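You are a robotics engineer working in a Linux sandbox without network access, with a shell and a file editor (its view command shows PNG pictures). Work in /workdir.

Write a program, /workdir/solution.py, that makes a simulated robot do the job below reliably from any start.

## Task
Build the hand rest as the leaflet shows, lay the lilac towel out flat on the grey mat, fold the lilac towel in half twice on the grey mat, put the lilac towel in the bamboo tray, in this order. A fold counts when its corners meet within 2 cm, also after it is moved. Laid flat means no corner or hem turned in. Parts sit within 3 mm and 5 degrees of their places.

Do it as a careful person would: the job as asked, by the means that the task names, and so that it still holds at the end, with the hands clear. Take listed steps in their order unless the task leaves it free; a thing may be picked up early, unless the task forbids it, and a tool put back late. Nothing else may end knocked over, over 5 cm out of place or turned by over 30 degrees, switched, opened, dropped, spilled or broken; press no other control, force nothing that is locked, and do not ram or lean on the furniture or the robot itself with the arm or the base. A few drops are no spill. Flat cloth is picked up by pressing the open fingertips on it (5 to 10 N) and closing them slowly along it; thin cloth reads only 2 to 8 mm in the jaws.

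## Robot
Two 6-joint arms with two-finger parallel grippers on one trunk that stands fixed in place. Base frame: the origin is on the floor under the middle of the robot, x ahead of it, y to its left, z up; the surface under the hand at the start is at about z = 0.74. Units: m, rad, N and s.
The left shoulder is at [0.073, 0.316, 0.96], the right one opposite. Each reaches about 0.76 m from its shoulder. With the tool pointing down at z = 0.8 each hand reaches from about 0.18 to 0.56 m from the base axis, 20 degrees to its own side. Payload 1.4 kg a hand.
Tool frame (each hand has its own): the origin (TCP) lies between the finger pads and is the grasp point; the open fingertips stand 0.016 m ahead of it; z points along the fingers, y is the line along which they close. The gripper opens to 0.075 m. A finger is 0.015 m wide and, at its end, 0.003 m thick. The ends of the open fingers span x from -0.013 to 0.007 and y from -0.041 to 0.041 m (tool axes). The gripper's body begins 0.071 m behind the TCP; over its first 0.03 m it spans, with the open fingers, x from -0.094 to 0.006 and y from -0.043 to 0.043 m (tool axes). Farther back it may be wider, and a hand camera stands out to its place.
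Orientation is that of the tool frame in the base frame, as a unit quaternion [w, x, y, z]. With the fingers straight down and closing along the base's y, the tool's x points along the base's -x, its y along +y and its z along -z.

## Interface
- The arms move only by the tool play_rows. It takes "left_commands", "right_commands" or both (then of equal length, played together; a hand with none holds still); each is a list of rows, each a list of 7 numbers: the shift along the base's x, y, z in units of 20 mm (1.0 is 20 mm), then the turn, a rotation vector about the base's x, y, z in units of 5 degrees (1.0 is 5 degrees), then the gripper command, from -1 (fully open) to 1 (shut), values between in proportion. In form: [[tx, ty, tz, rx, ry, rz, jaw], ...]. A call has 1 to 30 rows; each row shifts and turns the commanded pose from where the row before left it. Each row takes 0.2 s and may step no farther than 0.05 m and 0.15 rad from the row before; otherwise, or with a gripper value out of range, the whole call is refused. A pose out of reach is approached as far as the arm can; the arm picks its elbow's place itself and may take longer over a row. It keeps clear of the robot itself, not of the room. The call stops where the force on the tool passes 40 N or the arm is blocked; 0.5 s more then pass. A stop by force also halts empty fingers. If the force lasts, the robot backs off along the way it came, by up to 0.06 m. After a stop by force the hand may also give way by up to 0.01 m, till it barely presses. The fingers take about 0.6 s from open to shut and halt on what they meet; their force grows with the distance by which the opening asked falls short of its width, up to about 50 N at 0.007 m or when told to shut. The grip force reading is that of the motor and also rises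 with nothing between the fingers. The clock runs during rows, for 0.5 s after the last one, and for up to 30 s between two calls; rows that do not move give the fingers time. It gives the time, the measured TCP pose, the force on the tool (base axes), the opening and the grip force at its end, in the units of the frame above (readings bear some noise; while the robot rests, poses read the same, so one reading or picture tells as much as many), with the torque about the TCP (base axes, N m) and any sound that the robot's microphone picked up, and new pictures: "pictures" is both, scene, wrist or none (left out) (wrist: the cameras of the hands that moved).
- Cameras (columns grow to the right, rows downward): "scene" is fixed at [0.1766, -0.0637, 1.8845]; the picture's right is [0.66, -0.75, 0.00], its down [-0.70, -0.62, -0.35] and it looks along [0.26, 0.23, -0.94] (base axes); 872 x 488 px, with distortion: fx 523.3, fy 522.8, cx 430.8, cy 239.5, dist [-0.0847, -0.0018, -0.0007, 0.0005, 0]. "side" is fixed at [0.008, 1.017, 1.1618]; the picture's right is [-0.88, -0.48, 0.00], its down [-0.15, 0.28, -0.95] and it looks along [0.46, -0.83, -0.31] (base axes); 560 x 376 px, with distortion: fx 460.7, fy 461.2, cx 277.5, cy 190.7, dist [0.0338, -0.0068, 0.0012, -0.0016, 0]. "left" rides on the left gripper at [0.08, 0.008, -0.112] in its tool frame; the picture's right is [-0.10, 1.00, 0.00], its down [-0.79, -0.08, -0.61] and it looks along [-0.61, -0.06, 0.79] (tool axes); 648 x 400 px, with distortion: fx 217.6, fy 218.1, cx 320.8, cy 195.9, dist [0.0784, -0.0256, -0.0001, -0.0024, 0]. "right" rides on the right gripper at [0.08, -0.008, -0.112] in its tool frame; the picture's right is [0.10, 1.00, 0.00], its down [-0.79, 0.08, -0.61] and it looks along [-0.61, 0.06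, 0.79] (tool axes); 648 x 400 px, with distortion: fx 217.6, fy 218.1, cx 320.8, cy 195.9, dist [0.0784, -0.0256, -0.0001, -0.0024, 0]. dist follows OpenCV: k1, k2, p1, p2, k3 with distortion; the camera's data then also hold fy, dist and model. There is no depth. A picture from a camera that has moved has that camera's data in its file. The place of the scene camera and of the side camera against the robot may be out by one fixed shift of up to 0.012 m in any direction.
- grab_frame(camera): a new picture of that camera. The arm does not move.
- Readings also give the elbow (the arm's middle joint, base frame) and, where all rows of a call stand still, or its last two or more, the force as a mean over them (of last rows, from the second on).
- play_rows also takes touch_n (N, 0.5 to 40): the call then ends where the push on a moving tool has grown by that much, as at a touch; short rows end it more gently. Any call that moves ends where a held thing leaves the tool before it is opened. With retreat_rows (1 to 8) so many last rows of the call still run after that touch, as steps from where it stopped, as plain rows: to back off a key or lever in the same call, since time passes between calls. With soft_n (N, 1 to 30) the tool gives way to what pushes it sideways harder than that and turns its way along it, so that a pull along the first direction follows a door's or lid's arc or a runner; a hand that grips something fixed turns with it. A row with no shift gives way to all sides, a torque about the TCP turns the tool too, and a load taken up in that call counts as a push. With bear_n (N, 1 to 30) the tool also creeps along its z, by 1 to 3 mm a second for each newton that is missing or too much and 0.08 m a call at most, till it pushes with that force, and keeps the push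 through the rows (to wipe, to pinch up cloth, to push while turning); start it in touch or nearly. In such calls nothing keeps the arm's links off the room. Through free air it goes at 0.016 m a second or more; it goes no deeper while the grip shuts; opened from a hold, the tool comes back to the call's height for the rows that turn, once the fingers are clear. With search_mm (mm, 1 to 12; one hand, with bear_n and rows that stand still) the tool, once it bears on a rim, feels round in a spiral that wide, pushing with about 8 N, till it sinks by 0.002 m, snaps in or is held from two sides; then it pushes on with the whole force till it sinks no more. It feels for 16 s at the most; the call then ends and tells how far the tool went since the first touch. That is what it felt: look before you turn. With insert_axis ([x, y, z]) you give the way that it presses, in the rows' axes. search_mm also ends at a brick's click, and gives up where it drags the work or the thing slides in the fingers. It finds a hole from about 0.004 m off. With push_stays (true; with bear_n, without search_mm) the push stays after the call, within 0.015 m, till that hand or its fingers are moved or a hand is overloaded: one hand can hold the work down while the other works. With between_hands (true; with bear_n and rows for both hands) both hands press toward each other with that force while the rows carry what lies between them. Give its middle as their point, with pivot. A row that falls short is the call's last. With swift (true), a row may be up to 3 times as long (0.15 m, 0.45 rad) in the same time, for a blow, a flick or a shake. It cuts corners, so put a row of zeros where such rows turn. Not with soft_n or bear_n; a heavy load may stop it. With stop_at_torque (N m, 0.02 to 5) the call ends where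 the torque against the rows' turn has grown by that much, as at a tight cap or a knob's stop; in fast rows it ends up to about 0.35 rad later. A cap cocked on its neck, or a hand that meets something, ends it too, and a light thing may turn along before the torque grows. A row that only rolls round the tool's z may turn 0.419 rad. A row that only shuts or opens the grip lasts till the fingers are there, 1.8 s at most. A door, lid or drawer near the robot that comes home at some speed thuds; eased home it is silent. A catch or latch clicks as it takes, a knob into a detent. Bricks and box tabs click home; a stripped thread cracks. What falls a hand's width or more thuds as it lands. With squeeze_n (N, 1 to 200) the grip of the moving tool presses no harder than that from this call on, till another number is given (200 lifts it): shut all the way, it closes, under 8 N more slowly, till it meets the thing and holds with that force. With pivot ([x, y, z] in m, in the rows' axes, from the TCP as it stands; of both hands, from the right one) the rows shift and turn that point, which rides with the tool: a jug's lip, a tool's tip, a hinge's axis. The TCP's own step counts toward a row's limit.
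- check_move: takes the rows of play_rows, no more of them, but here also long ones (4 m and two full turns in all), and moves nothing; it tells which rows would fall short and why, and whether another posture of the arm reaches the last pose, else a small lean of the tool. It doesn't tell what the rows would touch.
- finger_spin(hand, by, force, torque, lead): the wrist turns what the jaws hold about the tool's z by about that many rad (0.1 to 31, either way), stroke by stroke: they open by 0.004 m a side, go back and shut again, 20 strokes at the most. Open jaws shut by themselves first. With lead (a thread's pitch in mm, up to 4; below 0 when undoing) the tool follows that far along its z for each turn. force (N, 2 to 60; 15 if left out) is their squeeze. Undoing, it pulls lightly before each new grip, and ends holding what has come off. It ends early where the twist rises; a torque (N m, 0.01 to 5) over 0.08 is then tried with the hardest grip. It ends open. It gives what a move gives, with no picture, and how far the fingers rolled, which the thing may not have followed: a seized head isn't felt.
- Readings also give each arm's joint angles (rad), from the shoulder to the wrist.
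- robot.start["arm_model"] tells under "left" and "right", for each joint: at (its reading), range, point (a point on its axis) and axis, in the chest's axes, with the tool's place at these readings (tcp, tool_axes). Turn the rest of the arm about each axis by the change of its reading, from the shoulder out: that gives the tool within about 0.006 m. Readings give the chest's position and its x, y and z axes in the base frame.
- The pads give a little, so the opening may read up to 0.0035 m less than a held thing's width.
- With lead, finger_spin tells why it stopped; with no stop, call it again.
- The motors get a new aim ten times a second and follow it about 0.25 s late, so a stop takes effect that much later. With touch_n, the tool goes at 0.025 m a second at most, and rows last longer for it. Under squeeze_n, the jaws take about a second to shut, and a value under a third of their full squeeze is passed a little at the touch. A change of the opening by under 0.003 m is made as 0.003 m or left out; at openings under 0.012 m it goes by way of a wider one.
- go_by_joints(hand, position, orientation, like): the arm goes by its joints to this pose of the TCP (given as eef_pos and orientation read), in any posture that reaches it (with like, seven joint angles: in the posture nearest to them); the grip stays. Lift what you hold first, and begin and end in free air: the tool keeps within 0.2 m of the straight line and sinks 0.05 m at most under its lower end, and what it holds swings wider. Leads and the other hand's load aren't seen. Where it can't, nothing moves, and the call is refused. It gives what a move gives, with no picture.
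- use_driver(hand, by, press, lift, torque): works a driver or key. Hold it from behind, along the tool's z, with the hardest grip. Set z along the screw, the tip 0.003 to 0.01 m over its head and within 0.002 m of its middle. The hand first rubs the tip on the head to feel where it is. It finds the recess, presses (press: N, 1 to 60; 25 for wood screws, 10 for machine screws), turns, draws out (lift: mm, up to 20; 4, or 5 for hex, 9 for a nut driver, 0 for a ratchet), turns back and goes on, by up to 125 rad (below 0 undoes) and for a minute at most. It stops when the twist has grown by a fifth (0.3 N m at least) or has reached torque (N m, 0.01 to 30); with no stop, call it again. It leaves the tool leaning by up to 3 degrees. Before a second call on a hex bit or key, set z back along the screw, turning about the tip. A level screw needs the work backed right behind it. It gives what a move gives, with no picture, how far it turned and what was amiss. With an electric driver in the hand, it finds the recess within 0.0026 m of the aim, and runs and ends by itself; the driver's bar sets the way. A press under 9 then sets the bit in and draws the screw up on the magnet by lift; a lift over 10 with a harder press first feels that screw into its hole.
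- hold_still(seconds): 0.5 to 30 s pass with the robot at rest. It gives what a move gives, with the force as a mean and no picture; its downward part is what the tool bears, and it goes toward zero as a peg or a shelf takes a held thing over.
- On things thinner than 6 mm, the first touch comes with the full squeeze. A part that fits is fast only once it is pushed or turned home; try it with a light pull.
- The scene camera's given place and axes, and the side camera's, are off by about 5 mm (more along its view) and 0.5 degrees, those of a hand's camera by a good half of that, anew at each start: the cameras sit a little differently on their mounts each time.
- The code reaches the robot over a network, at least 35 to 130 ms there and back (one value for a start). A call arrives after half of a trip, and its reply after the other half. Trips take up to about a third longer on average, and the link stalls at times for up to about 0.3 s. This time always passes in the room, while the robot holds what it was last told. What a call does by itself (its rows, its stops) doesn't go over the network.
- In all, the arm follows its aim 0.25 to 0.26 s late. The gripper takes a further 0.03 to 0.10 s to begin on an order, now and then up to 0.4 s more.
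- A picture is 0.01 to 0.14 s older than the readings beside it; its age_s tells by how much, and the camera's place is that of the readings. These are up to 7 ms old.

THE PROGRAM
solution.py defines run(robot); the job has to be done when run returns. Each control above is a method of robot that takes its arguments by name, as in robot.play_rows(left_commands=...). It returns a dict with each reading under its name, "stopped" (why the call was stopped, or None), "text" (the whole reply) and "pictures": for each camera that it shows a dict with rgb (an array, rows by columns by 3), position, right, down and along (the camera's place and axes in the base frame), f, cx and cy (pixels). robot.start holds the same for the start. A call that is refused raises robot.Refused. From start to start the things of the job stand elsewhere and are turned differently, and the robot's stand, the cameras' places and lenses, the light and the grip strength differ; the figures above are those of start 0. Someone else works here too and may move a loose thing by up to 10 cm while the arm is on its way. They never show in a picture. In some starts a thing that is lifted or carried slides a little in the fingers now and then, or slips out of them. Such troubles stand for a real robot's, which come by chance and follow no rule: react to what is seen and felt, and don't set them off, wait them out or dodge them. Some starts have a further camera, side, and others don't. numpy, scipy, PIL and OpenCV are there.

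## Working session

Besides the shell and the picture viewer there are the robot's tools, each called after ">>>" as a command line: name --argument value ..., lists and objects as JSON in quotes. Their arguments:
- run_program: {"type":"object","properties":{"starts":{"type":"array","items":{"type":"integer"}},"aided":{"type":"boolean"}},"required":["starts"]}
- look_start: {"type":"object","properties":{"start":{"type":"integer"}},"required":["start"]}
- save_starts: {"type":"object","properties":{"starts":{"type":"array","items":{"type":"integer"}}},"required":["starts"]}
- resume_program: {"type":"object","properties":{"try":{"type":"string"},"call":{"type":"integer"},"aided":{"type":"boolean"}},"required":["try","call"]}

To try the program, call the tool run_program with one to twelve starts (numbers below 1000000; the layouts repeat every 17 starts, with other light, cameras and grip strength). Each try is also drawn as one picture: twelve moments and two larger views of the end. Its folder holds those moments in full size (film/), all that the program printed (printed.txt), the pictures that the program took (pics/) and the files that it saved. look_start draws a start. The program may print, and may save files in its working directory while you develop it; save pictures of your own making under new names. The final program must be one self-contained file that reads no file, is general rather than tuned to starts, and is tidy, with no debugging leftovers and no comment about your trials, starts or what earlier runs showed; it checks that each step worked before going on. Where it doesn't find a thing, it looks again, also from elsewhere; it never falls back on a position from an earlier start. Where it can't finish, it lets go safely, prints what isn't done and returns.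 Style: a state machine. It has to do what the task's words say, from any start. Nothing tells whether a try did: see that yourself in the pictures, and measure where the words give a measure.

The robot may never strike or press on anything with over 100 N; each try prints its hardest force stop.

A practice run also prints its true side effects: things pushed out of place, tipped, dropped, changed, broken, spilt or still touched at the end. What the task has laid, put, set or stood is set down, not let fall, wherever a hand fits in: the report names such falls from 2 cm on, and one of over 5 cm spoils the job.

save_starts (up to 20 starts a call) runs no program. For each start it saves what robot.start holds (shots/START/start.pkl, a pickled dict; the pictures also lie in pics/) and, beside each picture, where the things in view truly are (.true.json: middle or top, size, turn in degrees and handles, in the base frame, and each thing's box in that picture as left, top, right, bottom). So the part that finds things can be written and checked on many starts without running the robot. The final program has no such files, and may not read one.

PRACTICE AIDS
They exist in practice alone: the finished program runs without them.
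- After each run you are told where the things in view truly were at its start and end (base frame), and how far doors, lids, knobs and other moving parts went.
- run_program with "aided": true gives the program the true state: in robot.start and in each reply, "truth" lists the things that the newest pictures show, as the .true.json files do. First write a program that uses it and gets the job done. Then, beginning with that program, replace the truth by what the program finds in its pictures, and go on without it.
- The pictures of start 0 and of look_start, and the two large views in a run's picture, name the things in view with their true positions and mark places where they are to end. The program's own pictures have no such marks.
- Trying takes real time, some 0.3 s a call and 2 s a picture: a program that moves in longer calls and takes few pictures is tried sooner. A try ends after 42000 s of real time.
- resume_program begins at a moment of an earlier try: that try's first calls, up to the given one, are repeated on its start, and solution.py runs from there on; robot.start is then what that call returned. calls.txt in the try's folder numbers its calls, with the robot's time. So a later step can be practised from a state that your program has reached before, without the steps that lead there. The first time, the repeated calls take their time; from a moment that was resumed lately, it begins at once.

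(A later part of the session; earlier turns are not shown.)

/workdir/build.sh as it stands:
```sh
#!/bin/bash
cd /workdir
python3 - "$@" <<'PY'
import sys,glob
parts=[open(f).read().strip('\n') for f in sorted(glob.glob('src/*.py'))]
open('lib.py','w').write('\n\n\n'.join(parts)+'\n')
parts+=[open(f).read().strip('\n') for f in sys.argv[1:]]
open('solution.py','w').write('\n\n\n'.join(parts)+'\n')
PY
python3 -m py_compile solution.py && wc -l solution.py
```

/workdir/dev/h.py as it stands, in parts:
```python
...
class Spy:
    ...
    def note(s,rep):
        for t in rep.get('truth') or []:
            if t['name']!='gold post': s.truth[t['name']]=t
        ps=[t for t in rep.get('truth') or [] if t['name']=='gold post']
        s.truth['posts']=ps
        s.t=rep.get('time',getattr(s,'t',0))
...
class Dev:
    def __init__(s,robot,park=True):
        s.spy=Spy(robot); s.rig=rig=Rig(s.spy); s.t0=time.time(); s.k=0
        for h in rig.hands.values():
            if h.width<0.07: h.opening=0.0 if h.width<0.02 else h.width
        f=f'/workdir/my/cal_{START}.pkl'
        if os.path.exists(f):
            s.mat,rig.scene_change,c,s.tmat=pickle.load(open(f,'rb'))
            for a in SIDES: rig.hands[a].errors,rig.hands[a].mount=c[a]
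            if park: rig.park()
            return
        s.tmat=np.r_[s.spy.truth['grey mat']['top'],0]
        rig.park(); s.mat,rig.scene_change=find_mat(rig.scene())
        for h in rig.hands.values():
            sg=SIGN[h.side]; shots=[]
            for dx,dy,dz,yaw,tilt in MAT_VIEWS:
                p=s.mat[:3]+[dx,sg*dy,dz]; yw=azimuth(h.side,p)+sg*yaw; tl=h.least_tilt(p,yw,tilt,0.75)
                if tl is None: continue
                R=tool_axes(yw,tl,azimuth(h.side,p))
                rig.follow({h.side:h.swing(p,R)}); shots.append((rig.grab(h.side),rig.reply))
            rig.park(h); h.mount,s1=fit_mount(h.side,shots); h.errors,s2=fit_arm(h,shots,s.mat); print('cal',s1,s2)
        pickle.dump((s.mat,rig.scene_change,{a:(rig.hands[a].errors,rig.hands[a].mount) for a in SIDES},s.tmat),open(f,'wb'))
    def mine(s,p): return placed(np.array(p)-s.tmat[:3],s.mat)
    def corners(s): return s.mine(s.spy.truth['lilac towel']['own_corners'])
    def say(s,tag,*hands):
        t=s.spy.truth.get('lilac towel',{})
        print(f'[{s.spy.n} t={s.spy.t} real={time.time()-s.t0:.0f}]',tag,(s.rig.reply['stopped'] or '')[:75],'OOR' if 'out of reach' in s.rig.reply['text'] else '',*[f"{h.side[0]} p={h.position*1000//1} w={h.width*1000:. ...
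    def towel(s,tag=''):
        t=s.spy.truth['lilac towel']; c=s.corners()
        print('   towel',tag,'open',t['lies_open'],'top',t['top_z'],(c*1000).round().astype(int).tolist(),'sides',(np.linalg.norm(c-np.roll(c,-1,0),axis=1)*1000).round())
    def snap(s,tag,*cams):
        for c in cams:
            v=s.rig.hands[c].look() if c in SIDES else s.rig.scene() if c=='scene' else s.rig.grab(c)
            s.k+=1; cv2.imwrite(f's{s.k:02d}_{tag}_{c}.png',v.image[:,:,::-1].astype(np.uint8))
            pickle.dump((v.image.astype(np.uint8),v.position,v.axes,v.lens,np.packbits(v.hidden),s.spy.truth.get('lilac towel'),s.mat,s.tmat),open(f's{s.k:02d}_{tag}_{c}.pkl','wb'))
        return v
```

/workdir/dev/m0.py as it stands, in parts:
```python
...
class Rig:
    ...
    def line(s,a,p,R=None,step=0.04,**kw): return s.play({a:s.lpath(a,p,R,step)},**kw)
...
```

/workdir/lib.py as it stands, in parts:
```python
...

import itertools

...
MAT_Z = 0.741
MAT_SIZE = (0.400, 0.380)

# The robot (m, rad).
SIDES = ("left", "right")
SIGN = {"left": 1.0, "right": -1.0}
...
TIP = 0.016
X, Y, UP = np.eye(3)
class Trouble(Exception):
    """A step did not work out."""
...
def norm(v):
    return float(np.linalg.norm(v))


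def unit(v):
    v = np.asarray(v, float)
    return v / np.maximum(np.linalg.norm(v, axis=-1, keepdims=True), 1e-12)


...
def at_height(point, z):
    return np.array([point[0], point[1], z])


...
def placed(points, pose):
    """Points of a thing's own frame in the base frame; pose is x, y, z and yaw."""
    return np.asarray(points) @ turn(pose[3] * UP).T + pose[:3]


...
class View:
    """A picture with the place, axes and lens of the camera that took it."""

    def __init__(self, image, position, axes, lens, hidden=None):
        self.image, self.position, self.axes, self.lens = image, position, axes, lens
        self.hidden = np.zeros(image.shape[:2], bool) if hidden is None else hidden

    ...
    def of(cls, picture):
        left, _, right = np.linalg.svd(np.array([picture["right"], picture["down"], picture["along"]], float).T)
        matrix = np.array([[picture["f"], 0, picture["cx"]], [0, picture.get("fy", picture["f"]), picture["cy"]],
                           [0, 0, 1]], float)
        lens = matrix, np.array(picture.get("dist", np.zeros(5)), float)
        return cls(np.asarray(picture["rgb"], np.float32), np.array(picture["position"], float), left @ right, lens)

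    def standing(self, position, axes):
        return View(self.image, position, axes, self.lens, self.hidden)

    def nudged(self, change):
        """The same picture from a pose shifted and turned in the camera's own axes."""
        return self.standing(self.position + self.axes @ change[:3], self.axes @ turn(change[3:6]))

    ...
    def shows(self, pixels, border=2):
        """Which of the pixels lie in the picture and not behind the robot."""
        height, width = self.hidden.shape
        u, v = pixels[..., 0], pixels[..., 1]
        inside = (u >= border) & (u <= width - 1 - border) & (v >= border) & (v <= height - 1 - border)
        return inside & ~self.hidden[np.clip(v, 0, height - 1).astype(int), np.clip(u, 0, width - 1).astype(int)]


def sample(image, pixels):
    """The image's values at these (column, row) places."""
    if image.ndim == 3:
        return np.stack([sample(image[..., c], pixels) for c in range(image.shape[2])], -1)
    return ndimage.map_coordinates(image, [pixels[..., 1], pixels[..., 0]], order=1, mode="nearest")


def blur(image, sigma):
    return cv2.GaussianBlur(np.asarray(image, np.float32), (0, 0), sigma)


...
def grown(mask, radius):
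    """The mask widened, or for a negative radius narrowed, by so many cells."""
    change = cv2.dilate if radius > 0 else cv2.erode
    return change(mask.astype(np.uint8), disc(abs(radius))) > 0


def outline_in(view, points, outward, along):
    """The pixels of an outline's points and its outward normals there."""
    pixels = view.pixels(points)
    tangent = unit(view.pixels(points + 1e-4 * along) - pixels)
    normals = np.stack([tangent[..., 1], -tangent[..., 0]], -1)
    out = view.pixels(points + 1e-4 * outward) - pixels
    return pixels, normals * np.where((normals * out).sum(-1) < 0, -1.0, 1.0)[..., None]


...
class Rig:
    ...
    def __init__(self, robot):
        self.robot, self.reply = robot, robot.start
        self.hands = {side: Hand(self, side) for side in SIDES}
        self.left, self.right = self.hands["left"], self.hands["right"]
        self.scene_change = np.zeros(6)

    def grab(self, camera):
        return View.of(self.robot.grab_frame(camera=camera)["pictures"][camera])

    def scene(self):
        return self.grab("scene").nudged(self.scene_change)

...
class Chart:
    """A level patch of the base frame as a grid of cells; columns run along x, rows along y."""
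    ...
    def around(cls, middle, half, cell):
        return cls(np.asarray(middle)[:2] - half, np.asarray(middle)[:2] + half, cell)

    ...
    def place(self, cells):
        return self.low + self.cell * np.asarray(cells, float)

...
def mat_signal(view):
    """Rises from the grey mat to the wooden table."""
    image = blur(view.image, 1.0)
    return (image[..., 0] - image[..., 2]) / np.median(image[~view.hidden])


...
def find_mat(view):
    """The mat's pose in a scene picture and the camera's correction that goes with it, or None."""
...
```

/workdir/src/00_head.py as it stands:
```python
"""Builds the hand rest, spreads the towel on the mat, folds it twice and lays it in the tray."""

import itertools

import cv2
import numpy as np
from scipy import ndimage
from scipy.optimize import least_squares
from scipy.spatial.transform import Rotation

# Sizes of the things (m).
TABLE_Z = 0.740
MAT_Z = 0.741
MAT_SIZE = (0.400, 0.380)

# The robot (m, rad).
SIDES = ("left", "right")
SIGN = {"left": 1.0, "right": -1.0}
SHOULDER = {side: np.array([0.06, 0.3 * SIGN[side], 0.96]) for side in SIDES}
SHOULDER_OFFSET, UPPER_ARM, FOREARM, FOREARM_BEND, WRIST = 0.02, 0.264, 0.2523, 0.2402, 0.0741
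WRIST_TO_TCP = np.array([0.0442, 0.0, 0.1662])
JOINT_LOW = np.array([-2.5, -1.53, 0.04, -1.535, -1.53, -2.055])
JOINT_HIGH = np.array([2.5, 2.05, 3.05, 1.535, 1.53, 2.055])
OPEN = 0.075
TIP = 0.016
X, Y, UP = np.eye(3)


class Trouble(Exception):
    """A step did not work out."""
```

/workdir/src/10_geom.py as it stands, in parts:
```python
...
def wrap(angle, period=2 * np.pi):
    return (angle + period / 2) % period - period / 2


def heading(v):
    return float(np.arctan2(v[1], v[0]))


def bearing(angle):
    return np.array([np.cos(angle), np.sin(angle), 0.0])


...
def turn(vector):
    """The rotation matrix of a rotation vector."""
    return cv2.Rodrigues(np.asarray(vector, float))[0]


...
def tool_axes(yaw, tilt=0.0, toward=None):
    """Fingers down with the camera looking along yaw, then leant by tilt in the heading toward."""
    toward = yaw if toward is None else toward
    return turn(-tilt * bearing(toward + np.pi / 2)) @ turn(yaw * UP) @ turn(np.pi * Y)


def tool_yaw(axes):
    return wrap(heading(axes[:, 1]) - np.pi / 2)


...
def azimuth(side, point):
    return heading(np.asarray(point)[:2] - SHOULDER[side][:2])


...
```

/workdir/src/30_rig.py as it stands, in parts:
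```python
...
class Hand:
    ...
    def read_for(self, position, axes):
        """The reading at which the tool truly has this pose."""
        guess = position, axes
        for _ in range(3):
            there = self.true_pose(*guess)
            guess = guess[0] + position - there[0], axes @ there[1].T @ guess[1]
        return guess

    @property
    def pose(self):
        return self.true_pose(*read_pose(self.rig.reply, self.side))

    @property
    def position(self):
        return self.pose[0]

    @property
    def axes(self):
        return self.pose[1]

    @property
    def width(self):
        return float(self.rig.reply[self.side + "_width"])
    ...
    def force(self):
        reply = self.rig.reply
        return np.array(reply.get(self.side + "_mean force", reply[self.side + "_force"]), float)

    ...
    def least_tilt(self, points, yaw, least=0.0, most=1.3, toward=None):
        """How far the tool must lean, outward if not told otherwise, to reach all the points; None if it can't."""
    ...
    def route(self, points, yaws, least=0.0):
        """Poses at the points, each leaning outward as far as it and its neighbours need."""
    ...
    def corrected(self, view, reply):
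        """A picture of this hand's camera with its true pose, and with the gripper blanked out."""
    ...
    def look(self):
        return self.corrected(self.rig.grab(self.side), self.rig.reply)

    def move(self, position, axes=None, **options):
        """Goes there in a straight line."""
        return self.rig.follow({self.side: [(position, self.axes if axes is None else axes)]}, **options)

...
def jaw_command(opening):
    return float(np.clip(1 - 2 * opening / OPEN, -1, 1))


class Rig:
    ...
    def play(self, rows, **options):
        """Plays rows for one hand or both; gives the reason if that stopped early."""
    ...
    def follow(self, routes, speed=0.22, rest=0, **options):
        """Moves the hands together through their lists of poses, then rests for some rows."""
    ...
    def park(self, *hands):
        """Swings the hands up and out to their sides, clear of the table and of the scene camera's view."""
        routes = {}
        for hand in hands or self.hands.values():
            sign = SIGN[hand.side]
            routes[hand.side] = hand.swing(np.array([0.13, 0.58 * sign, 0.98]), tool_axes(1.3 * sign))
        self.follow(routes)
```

View /workdir/my/a.png

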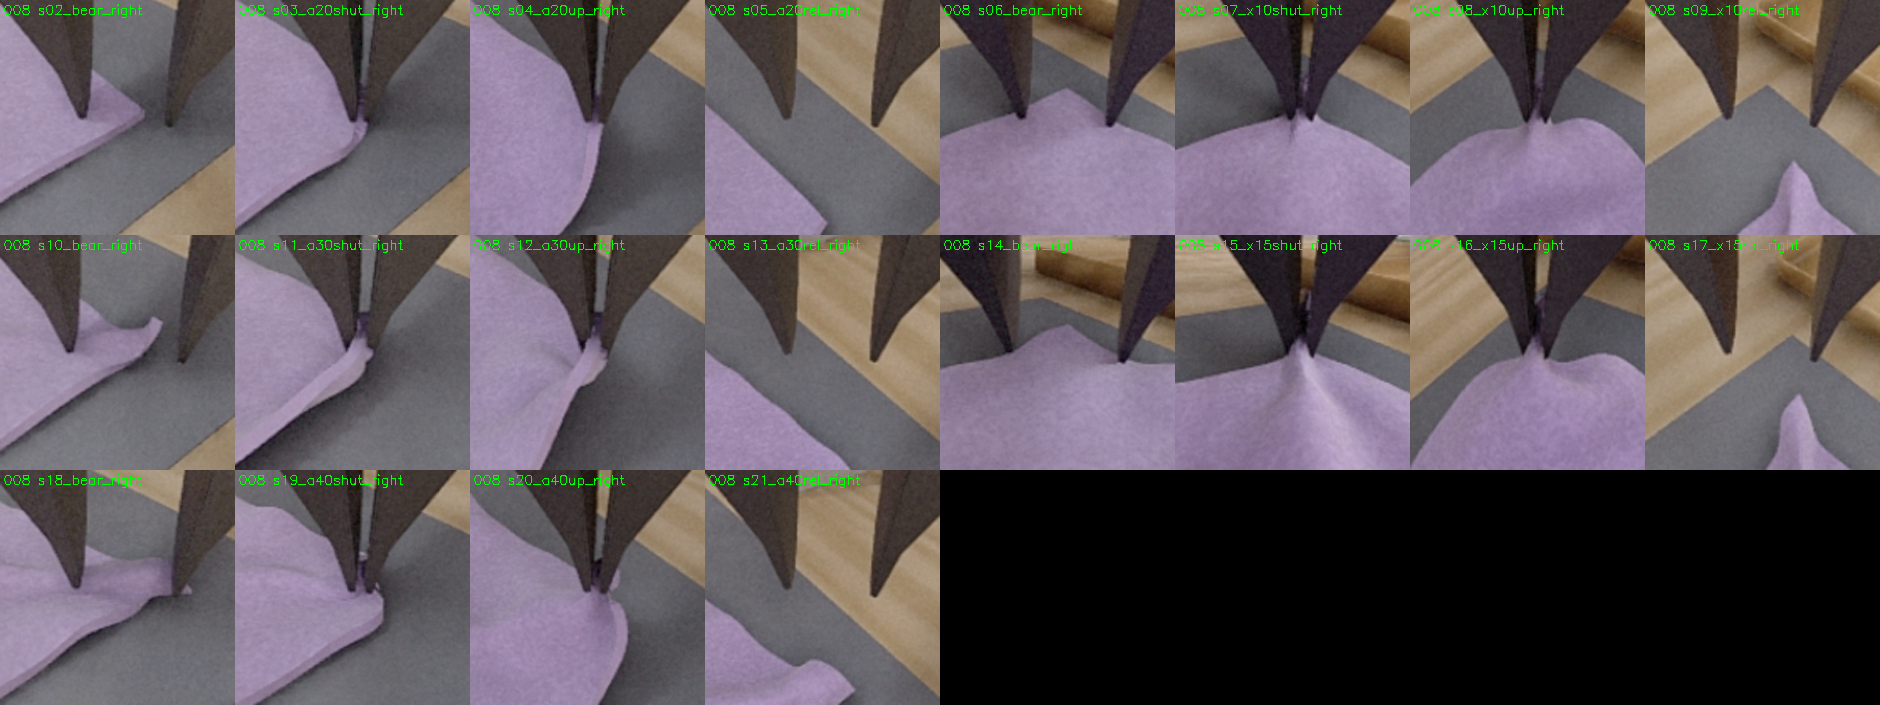

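```bash
cd /workdir
cat > src/50_towel_sight.py <<'E'
# ---------------------------------------------------------------------------------------------
# Seeing the towel
# ---------------------------------------------------------------------------------------------

Corner = collections.namedtuple("Corner", "tip inward angle score place")


def mat_colour(views, mat):
    """The colour that the grey mat has for one camera."""
    grid = placed(np.dstack(np.meshgrid(*[np.linspace(-0.16, 0.16, 21)] * 2, 0.0)).reshape(-1, 3), mat)
    pixels = [view.pixels(grid) for view in views]
    return np.median(np.vstack([sample(view.image, p[view.shows(p)]) for view, p in zip(views, pixels)]), 0)


def tints(view, sigma=1.0):
    """Log red over green, log blue over green and log brightness, all against the mat's colour."""
    logs = np.log(blur(view.image, sigma) / view.grey + 0.03)
    return np.dstack([logs[..., 0] - logs[..., 1], logs[..., 2] - logs[..., 1], logs.mean(2)])


class Outline:
    """The towel's outline on the table, run through anticlockwise in even steps."""

    STEP = 0.002

    def __init__(self, chart, mask, unknown, z):
        contour = max(cv2.findContours(mask.astype(np.uint8), cv2.RETR_EXTERNAL, cv2.CHAIN_APPROX_NONE)[0], key=len)
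        cells = contour[::-1 if cv2.contourArea(contour, True) < 0 else 1, 0]
        points = ndimage.gaussian_filter1d(chart.place(cells), 1.5, axis=0, mode="wrap")
        run = np.r_[0.0, np.cumsum(np.linalg.norm(np.diff(points, axis=0), axis=1))]
        even = np.arange(0, run[-1], self.STEP)
        self.points = np.stack([np.interp(even, run, points[:, 0]), np.interp(even, run, points[:, 1]),
                                np.full(len(even), z)], 1)
        self.seen = np.interp(even, run, grown(unknown, 3)[cells[:, 1], cells[:, 0]]) == 0
        self.area = cv2.contourArea(self.points[:, :2].astype(np.float32))
        self.middle = at_height(chart.points[mask].mean(0), z)

    @classmethod
    def find(cls, view, chart, z=CLOTH_Z):
        """The largest lilac patch in this part of the picture, or None."""
        tint = tints(view)
        drawn, shown = chart.drawn(view, z, np.dstack([tint[..., :2].min(2), tint[..., 0] - tint[..., 1], tint[..., 2]]))
        lilac, reddish, bright = np.moveaxis(drawn, 2, 0)
        likely = shown & (lilac > 0.1) & (reddish < 0.25) & (bright > -0.5)
        core = largest(grown(likely, -0.004 / chart.cell))
        if core.sum() * chart.cell ** 2 < 6e-4:
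            return None
        mask = shown & (lilac > 0.55 * np.median(lilac[core])) & (reddish < 0.3)
        mask &= bright > np.median(bright[core]) - 1.0
        mask = grown(grown(ndimage.binary_fill_holes(mask), -1), 1)
        labels = ndimage.label(mask)[0]
        unknown = ~shown
        unknown[[0, -1]] = unknown[:, [0, -1]] = True
        return cls(chart, labels == np.bincount(labels[core]).argmax(), unknown, z)

    def stretch(self, first, last):
        return np.arange(first, last) % len(self.points)

    def corner_at(self, index, span):
        """How the outline would be read as two straight hems that meet here."""
        lines, crooked = [], 0.0
        for sign in (1, -1):
            some = (index + sign * np.arange(3, round(span / self.STEP))) % len(self.points)
            some = some[np.cumprod(self.seen[some]) > 0]
            if len(some) < 7:
                return None
            middle = self.points[some].mean(0)
            _, spread, axes = np.linalg.svd(self.points[some] - middle, full_matrices=False)
            lines.append((middle, axes[0] * np.sign(axes[0] @ (middle - self.points[index]))))
            crooked += spread[1] / np.sqrt(len(some))
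        (ahead, onward), (behind, backward) = lines
        angle = np.arctan2(np.cross(onward, backward)[2], onward @ backward)
        if not 0.5 < angle < 2.4:
            return None
        tip = ahead + onward * np.cross(behind - ahead, backward)[2] / np.cross(onward, backward)[2]
        blunt = np.linalg.norm(self.points - tip, axis=1).min()
        misfit = ((angle - np.pi / 2) / 0.4) ** 2 + (blunt / 0.008) ** 2 + (crooked / 0.002) ** 2
        inward = unit(onward + backward)
        return Corner(tip + inward * max(0.0, blunt - 0.003), inward, angle, 1 / (1 + misfit), index)

    def corners(self, span=0.04):
        """The pointed places of the outline in their order, each scored as a corner of the cloth."""
        ahead, behind = (unit(np.roll(self.points, shift, 0) - self.points) for shift in (-7, 7))
        bend = np.pi - np.arctan2(np.cross(ahead, behind)[:, 2], (ahead * behind).sum(1)) % (2 * np.pi)
        peaks = np.flatnonzero((bend == ndimage.maximum_filter1d(bend, 21, mode="wrap")) & (bend > 0.55) & self.seen)
        return [corner for corner in (self.corner_at(index, span) for index in peaks) if corner]

    def between(self, first, second):
        """The length of the outline from one corner on to another."""
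        return (second.place - first.place) % len(self.points) * self.STEP
E
python3 - <<'E'
s=open('src/00_head.py').read()
s=s.replace("import itertools","import collections\nimport itertools").replace("MAT_SIZE = (0.400, 0.380)","MAT_SIZE = (0.400, 0.380)\nTOWEL = 0.292\nCLOTH_Z = 0.745")
open('src/00_head.py','w').write(s)
s=open('src/20_camera.py').read()
s=s.replace('''    def __init__(self, image, position, axes, lens, hidden=None):
        self.image, self.position, self.axes, self.lens = image, position, axes, lens
''','''    def __init__(self, image, position, axes, lens, hidden=None, grey=None):
        self.image, self.position, self.axes, self.lens, self.grey = image, position, axes, lens, grey
''').replace("self.lens, self.hidden)","self.lens, self.hidden, self.grey)")
s=s.replace('''def outline_in(''','''def largest(mask):
    """The mask's largest connected patch."""
    labels, count = ndimage.label(mask)
    return labels == 1 + np.bincount(labels.ravel())[1:].argmax() if count else mask


def outline_in(''')
open('src/20_camera.py','w').write(s)
s=open('src/30_rig.py').read()
s=s.replace('''        self.scene_change = np.zeros(6)
''','''        self.scene_change = np.zeros(6)
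        self.greys = {}
''').replace('''        return View.of(self.robot.grab_frame(camera=camera)["pictures"][camera])''','''        view = View.of(self.robot.grab_frame(camera=camera)["pictures"][camera])
        view.grey = self.greys.get(camera)
        return view''')
open('src/30_rig.py','w').write(s)
E
./build.sh; cat > dev/vis.py <<'E'
import sys; sys.path.insert(0,'/workdir')
from lib import *
import pickle,glob,os
np.set_printoptions(precision=3,suppress=True,linewidth=200)
def load(f):
    t=pickle.load(open(f,'rb')); img,pos,ax,lens,hid,tw,mat,tmat=t[:8]
    v=View(img.astype(np.float32),pos,ax,lens,np.unpackbits(hid)[:img.shape[0]*img.shape[1]].reshape(img.shape[:2])>0,t[8] if len(t)>8 else None)
    return v,tw,mat,tmat
def show(v,ch,o,W,z=0.745,marks=(),tag=''):
    d,sh=ch.drawn(v,z); d[~sh]*=0.4; k=W/max(ch.shape)
    g=np.log(0.45)/np.log(d.mean()/255); im=cv2.resize((255*(d/255)**min(g,1)).astype(np.uint8)[:,:,::-1].transpose(1,0,2)[::-1,::-1].copy(),None,fx=k,fy=k)
    P=lambda p:tuple(int(round(x)) for x in ((np.array(ch.shape)-0.5-ch.cells(p)[::-1])*k-0.5))
    if o:
        for p in o.points[::2]: cv2.circle(im,P(p),0,(0,255,255),1)
        for c in o.corners():
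            cv2.line(im,P(c.tip),P(c.tip+0.02*c.inward),(0,0,255),1); cv2.putText(im,f'{c.score*100:.0f}',P(c.tip-0.012*c.inward),0,0.45,(0,0,255),1)
    for p in marks: cv2.circle(im,P(p),4,(0,255,0),1)
    out=np.zeros((W,W,3),np.uint8); out[:im.shape[0],:im.shape[1]]=im[:W,:W]; cv2.putText(out,tag,(3,14),0,0.45,(0,255,0),1); return out
def sheet(ims,cols):
    while len(ims)%cols: ims.append(ims[0]*0)
    cv2.imwrite('/workdir/my/a.png',np.vstack([np.hstack(ims[i:i+cols]) for i in range(0,len(ims),cols)]))
E
cat > dev/t_tw.py <<'E'
from vis import *
ims=[]
for k in (0,1,2,3,5,6,8,9,10,11,15,16):
    D=pickle.load(open(f'/workdir/runs/004_start{k}/data.pkl','rb'))
    name,rep,pic,tr=[x for x in D if x[0]=='scene'][-1]
    v=View.of(pic); mat,chg=find_mat(v); v=v.nudged(chg); v.grey=mat_colour([v],mat)
    o=Outline.find(v,Chart(mat[:2]+[-0.3,-0.65],mat[:2]+[0.3,0.3],0.002))
    T={t['name']:t for t in tr}; m=placed(np.array(T['lilac towel']['own_corners'])-T['grey mat']['top'],mat)
    ims.append(show(v,Chart.around(o.middle,0.19,0.002),o,270,marks=m,tag=f'{k} {o.area/TOWEL**2:.2f}'))
for f in sorted(glob.glob('/workdir/runs/007*/s0[16]*scene.pkl'))+sorted(glob.glob('/workdir/runs/006*/s0[2]*scene.pkl'))+['/workdir/runs/005_start12/s10_end_scene.pkl']:
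    v,tw,mat,tmat=load(f); k=f.split('start')[1].split('/')[0]
    v0,_,_,_=load(glob.glob(f'/workdir/runs/00[56]_start{k}/s01_0_scene.pkl')[0]); v.grey=mat_colour([v0],mat)
    o=Outline.find(v,Chart(mat[:2]+[-0.3,-0.65],mat[:2]+[0.3,0.3],0.002))
    ims.append(show(v,Chart.around(o.middle,0.24,0.002),o,270,marks=placed(np.array(tw['own_corners'])-tmat[:3],mat),tag=f"{k} {o.area/TOWEL**2:.2f} {tw['lies_open']}"))
sheet(ims,6)
E
cd dev && python3 t_tw.py
```

```text
738 solution.py
```

View /workdir/my/a.png

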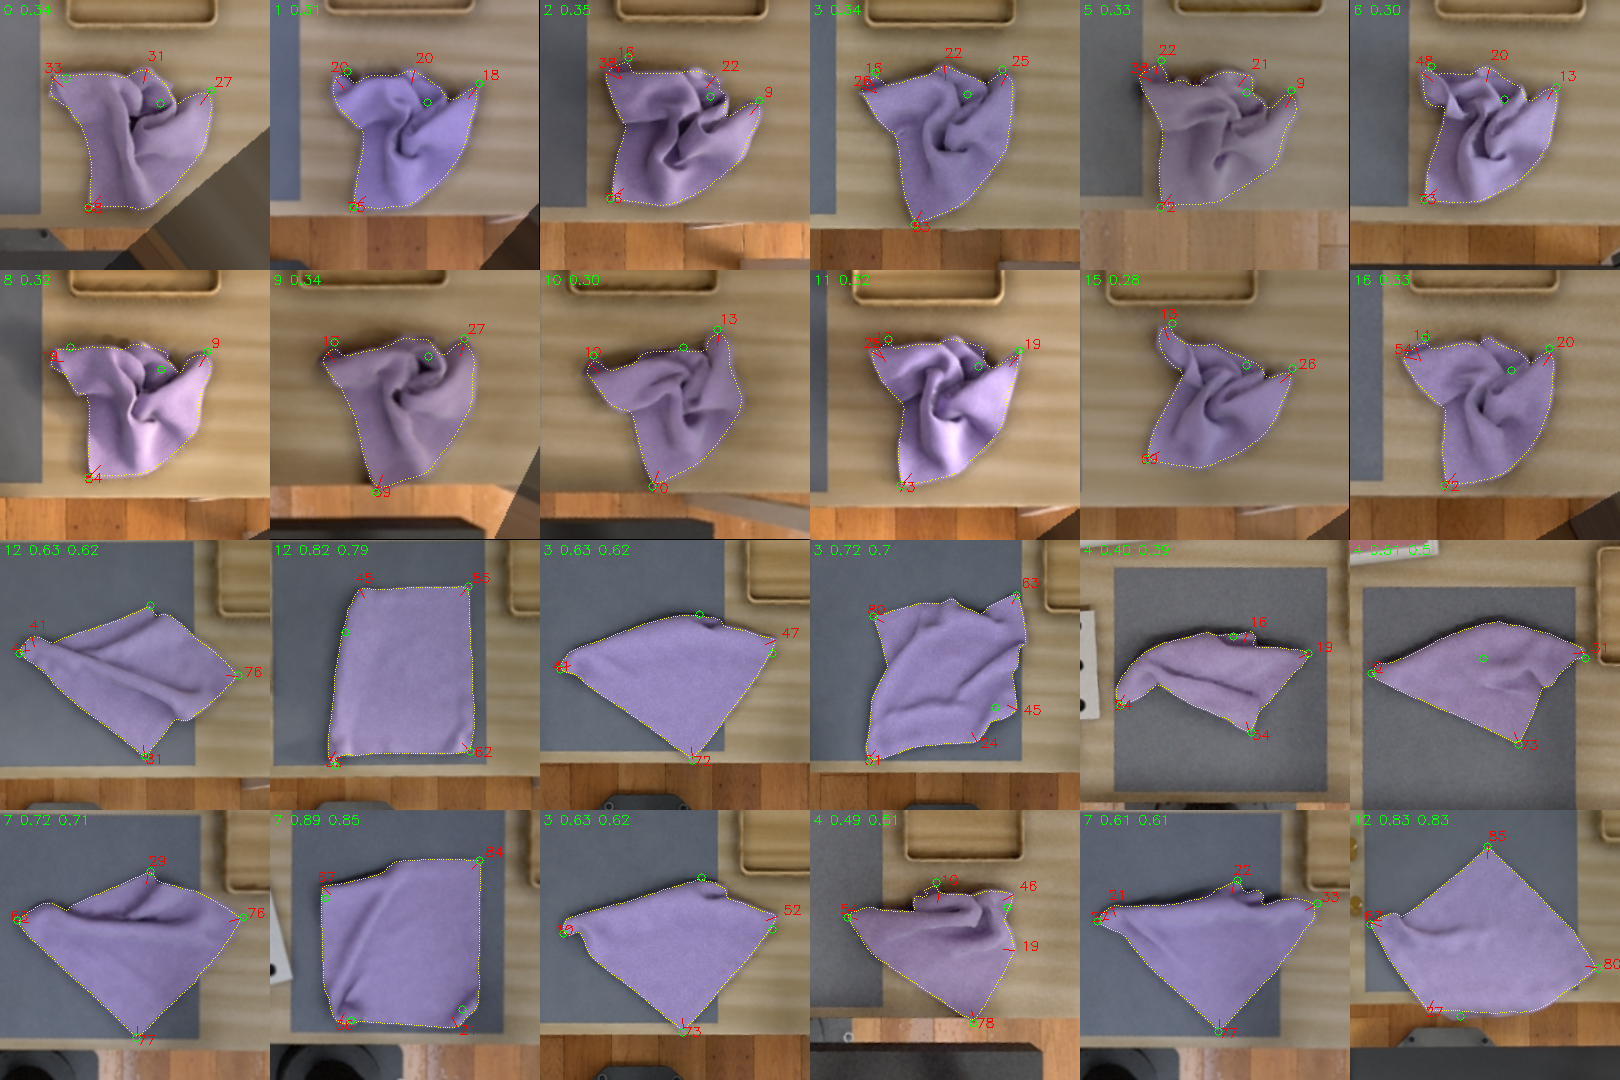

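```bash
cd /workdir && cat > src/60_towel.py <<'E'
# ---------------------------------------------------------------------------------------------
# Handling the towel
# ---------------------------------------------------------------------------------------------

Pinch = collections.namedtuple("Pinch", "hand point inward yaw tilt")

PINCH_WIDTH = 0.03
PINCH_DEPTH = 0.02
PRESS = 7.0
HOVER = 0.08


def tip_pose(point, axes):
    """The tool pose that has the fingertips at the point."""
    return point - TIP * axes[:, 2], axes


def plan_pinch(hand, point, inward, others=(), near_yaw=None, most_askew=0.6):
    """The best way to stand one finger on the point and close toward it along inward; None if there is none."""
    radial, best = azimuth(hand.side, point), (np.inf, None)
    for yaw in radial + np.arange(-1.9, 1.91, 0.05):
        askew = wrap(yaw - heading(inward) - np.pi / 2, np.pi)
        if abs(askew) > most_askew or (near_yaw is not None and abs(wrap(yaw - near_yaw)) > 0.9):
            continue
        along = turn(askew * UP) @ inward
        middle = at_height(point - along * PINCH_WIDTH / 2, MAT_Z)
        tilt = hand.least_tilt([middle + TIP * UP, middle + 0.05 * UP], yaw, most=0.65, toward=yaw)
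        if tilt is not None:
            camera = middle - 0.11 * bearing(yaw)
            cost = tilt + 1.5 * abs(askew) + 0.05 * abs(yaw - radial)
            cost += sum(5 * max(0.0, 0.22 - norm((camera - other)[:2])) for other in others)
            best = min(best, (cost, Pinch(hand, at_height(point, MAT_Z), along, yaw, tilt)), key=lambda b: b[0])
    return best[1]


def hover_pose(pinch, height=HOVER):
    point = pinch.point + (height + TIP) * UP
    return pinch.hand.route([point], pinch.yaw, least=0.0)[0]


def pinch_up(rig, pinches, width=PINCH_WIDTH):
    """Presses the open fingertips on the cloth and closes the outer one slowly onto the inner one."""
    def pose(pinch, height):
        return tip_pose(pinch.point - pinch.inward * width / 2 + height * UP, tool_axes(pinch.yaw, pinch.tilt))

    for pinch in pinches:
        pinch.hand.opening = width
    if rig.follow({p.hand.side: [pose(p, 0.045), pose(p, 0.018)] for p in pinches}):
        raise Trouble("a hand did not get down to the towel")
    for pinch in pinches:
        pinch.hand.move(*pose(pinch, -0.012), touch_n=4)
    rig.play({p.hand.side: [[0.0] * 6 + [jaw_command(width)]] * 2 for p in pinches}, bear_n=PRESS)
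    for _ in range(3):
        rows = {}
        for pinch in pinches:
            step = pinch.inward * max(0.0, pinch.hand.width - 0.004) / 2 / 0.02 / 6
            openings = np.linspace(pinch.hand.width, 0.0, 7)[1:]
            rows[pinch.hand.side] = [[*step, 0.0, 0.0, 0.0, jaw_command(w)] for w in openings]
            pinch.hand.opening = 0.0
        if not rig.play(rows, bear_n=PRESS):
            break


def let_go(rig, outward):
    """Opens the outer fingers and draws the hands up and away along their outward directions."""
    rows = {}
    for hand, away in outward.items():
        rows[hand.side] = [[*(away * 0.004 / 0.02), 0.0, 0.0, 0.0, jaw_command(w)] for w in (0.012, 0.02, 0.028)]
        hand.opening = PINCH_WIDTH
    rig.play(rows)
    routes = {}
    for hand, away in outward.items():
        start, axes = hand.pose
        routes[hand.side] = [(start + 0.02 * away + 0.004 * UP, axes)]
        routes[hand.side] += hand.route([start + 0.025 * away + rise * UP for rise in (0.04, 0.1)], tool_yaw(axes))
    rig.follow(routes, speed=0.12)


def close_look(pinch, corner):
    """The corner as the hand's own camera sees it from above, or None if it isn't there."""
    outline = Outline.find(pinch.hand.look(), Chart.around(corner.tip, 0.075, 0.001))
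    found = [c for c in (outline.corners(0.035) if outline else [])
             if norm(c.tip - corner.tip) < 0.03 and c.inward @ corner.inward > 0.5]
    return max(found, key=lambda c: c.score * np.exp(-norm(c.tip - corner.tip) / 0.02), default=None)


def take_corners(rig, corners):
    """Pinches each hand's corner by its tip; gives the pinches."""
    def plan(hand, corner, near_yaw=None):
        others = [other.tip for taker, other in corners.items() if taker is not hand]
        pinch = plan_pinch(hand, corner.tip + PINCH_DEPTH * corner.inward, corner.inward, others, near_yaw)
        if pinch is None:
            raise Trouble("a corner of the towel is out of reach")
        hand.opening = PINCH_WIDTH
        return pinch

    pinches = [plan(hand, corner) for hand, corner in corners.items()]
    if rig.follow({p.hand.side: p.hand.swing(*hover_pose(p)) for p in pinches}):
        raise Trouble("the hands cannot both stand over the towel's corners")
    seen = [close_look(p, corners[p.hand]) for p in pinches]
    if None in seen:
        raise Trouble("a corner of the towel is not where it was")
    pinches = [plan(p.hand, corner, p.yaw) for p, corner in zip(pinches, seen)]
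    pinch_up(rig, pinches)
    return pinches


def carry(rig, points, yaws, speed=0.15):
    """Moves the fingertips of each hand through its points, with the tool's yaws given there."""
    routes = {}
    for hand in points:
        poses = hand.route(np.asarray(points[hand]) + TIP * UP, yaws[hand])
        routes[hand.side] = [tip_pose(point - TIP * UP, axes) for point, axes in poses]
    return rig.follow(routes, speed=speed)


def within_roll(hand, points, yaws):
    """The yaws, kept to what the wrist can do at these points."""
    radial = np.array([azimuth(hand.side, point) for point in points])
    return np.clip(yaws, radial - 1.8, radial + 1.8)


def drag_corner(rig, hand, corner, goal):
    """Pulls a corner of the towel across the table, so that the rest trails behind it and opens."""
    pinch, = take_corners(rig, {hand: corner})
    start = hand.fingertips
    steps = np.linspace(0, 1, 9)[:, None]
    points = np.vstack([start + steps * (goal - start) + (0.03 + 0.04 * np.sin(np.pi * steps)) * UP, goal + 0.006 * UP])
    swing = wrap(heading(start - goal) - heading(pinch.inward))
    yaws = within_roll(hand, points, pinch.yaw + swing * np.minimum(1, np.linspace(0, 2, len(points))))
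    carry(rig, {hand: points}, {hand: yaws})
    let_go(rig, {hand: turn((yaws[-1] - pinch.yaw) * UP) @ -pinch.inward})


def hem_yaws(pinch, hem, goal_hem, goal_inward):
    """The yaw that has the pinched corner lying untwisted when its hem and inside point the new ways."""
    tab = bearing(pinch.yaw) * np.sign(bearing(pinch.yaw) @ hem)
    goal_tab = np.cross(UP, goal_inward) * np.sign(np.cross(UP, goal_inward) @ goal_hem)
    return (pinch.yaw + wrap(heading(goal_hem) - heading(hem))
            + wrap(heading(goal_tab) - heading(goal_hem)) - wrap(heading(tab) - heading(hem)))


def hang_and_lay(rig, corners, middle):
    """Lifts the towel by two corners till it hangs free, and lays it down toward the robot round the middle."""
    pinches = take_corners(rig, corners)
    left, right = rig.left.fingertips, rig.right.fingertips
    start = np.r_[(left + right) / 2 + 0.04 * UP, heading(left - right), norm(left - right)]
    span, near = TOWEL - 0.028, middle[0] - TOWEL / 2 + 0.014
    top = np.array([near + TOWEL + 0.06, middle[1], MAT_Z + TOWEL + 0.025, np.pi / 2, span])
    low = np.array([near + 0.03, middle[1], MAT_Z + 0.03, np.pi / 2, span])
    rise = start + np.linspace(0, 1, 8)[:, None] * (top - start)
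    rise[:, 2] = start[2] + (top[2] - start[2]) * np.sin(np.linspace(0, np.pi / 2, 8))
    way = np.vstack([rise, np.linspace(top, low, 9)[1:], low - [0.03, 0, 0.025, 0, 0]])
    points, yaws, outward = {}, {}, {}
    for pinch in pinches:
        hand, sign = pinch.hand, SIGN[pinch.hand.side]
        points[hand] = np.array([step[:3] + sign * step[4] / 2 * bearing(step[3]) for step in way])
        outward[hand] = unit(sign * Y - X)
        last = hem_yaws(pinch, sign * unit(right - left), -sign * Y, -outward[hand])
        hanging = last + sign * np.pi / 4
        yaws[hand] = np.r_[np.linspace(pinch.yaw, hanging, 8), np.linspace(hanging, last, 9)]
        yaws[hand] = within_roll(hand, points[hand], sign * np.minimum(sign * yaws[hand], max(0.7, sign * pinch.yaw)))
    carry(rig, {h: points[h][:8] for h in points}, {h: yaws[h][:8] for h in points}, speed=0.18)
    rig.note("hang")
    carry(rig, {h: points[h][8:] for h in points}, {h: yaws[h][8:] for h in points})
    rig.note("laid")
    let_go(rig, outward)
E
python3 - <<'E'
s=open('src/30_rig.py').read()
s=s.replace('''    @property
    def width(self):''','''    @property
    def fingertips(self):
        position, axes = self.pose
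        return position + TIP * axes[:, 2]

    @property
    def width(self):''')
open('src/30_rig.py','w').write(s)
s=open('dev/h.py').read()
s=s.replace("s.mat,rig.scene_change,c,s.tmat=pickle","s.mat,rig.scene_change,c,s.tmat,rig.greys=pickle").replace("for a in SIDES},s.tmat),open","for a in SIDES},s.tmat,rig.greys),open")
s=s.replace("rig.park(); s.mat,rig.scene_change=find_mat(rig.scene())","rig.park(); v=rig.scene(); s.mat,rig.scene_change=find_mat(v); rig.greys['scene']=mat_colour([v.nudged(rig.scene_change)],s.mat)")
s=s.replace("print('cal',s1,s2)","rig.greys[h.side]=mat_colour([h.corrected(*x) for x in shots],s.mat)")
s=s.replace("s.mat,s.tmat),open(f's{s.k","s.mat,s.tmat,v.grey),open(f's{s.k")
s=s.replace("s.k=0\n","s.k=0; rig.note=s.note\n")
s+='''    def note(s,tag):
        hs=[h for h in s.rig.hands.values() if h.opening==0]
        s.snap(tag,*[h.side for h in hs]); s.say(tag,*hs)
    def survey(s,tag):
        s.rig.park(); v=s.snap(tag,'scene'); o=Outline.find(v,Chart(s.mat[:2]+[-0.3,-0.65],s.mat[:2]+[0.3,0.3],0.002)); s.towel(f'{tag} area {o.area/TOWEL**2:.2f}'); return o
'''
s=s.replace("""f"{h.side[0]} p={h.position*1000//1} w={h.width*1000:.1f} f={h.force.round(1)}\"""","""f"{h.side[0]} p={(h.fingertips*1000).round().astype(int)} w={h.width*1000:.1f} f={h.force.round().astype(int)}\"""")
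open('dev/h.py','w').write(s)
E
rm my/cal_*.pkl; rm dev/t.py; cat > dev/e4.py <<'E'
def best_pair(d,o):
    cs=[c for c in o.corners() if c.score>0.15]; best=(0,None)
    for a,b in itertools.permutations(cs,2):
        L=o.between(a,b)
        if not(0.2<L<0.33) or norm(a.tip-b.tip)<0.16: continue
        l,r=(a,b) if a.tip[1]>b.tip[1] else (b,a)
        sc=a.score*b.score/(1+((L-TOWEL)/0.04)**2)
        if sc>best[0] and all(plan_pinch(h,c.tip+0.02*c.inward,c.inward) for h,c in ((d.rig.left,l),(d.rig.right,r))): best=(sc,{d.rig.left:l,d.rig.right:r})
    print('pair',round(best[0],2),[(c.tip[:2].round(3),round(c.score,2)) for c in (best[1] or {}).values()])
    return best[1]
def run(robot):
    d=Dev(robot,park=False); rig=d.rig; h=rig.right
    o=d.survey('0'); c=max(o.corners(),key=lambda c:c.score)
    goal=d.mat[:3]+[-0.01,0.09,0]
    while h.least_tilt(goal+0.05*UP,azimuth('right',goal),most=0.55) is None: goal+=[-0.003,-0.006,0]
    drag_corner(rig,h,c,goal)
    middle=d.mat[:3]+[-0.035,np.clip(-d.mat[1],-0.025,0.025),0]
    for k in range(2):
        o=d.survey('d')
        if o.area>0.97*TOWEL**2: return
        hang_and_lay(rig,best_pair(d,o),middle)
    d.survey('end')
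E
./build.sh dev/h.py dev/e4.py
```

```text
998 solution.py
```

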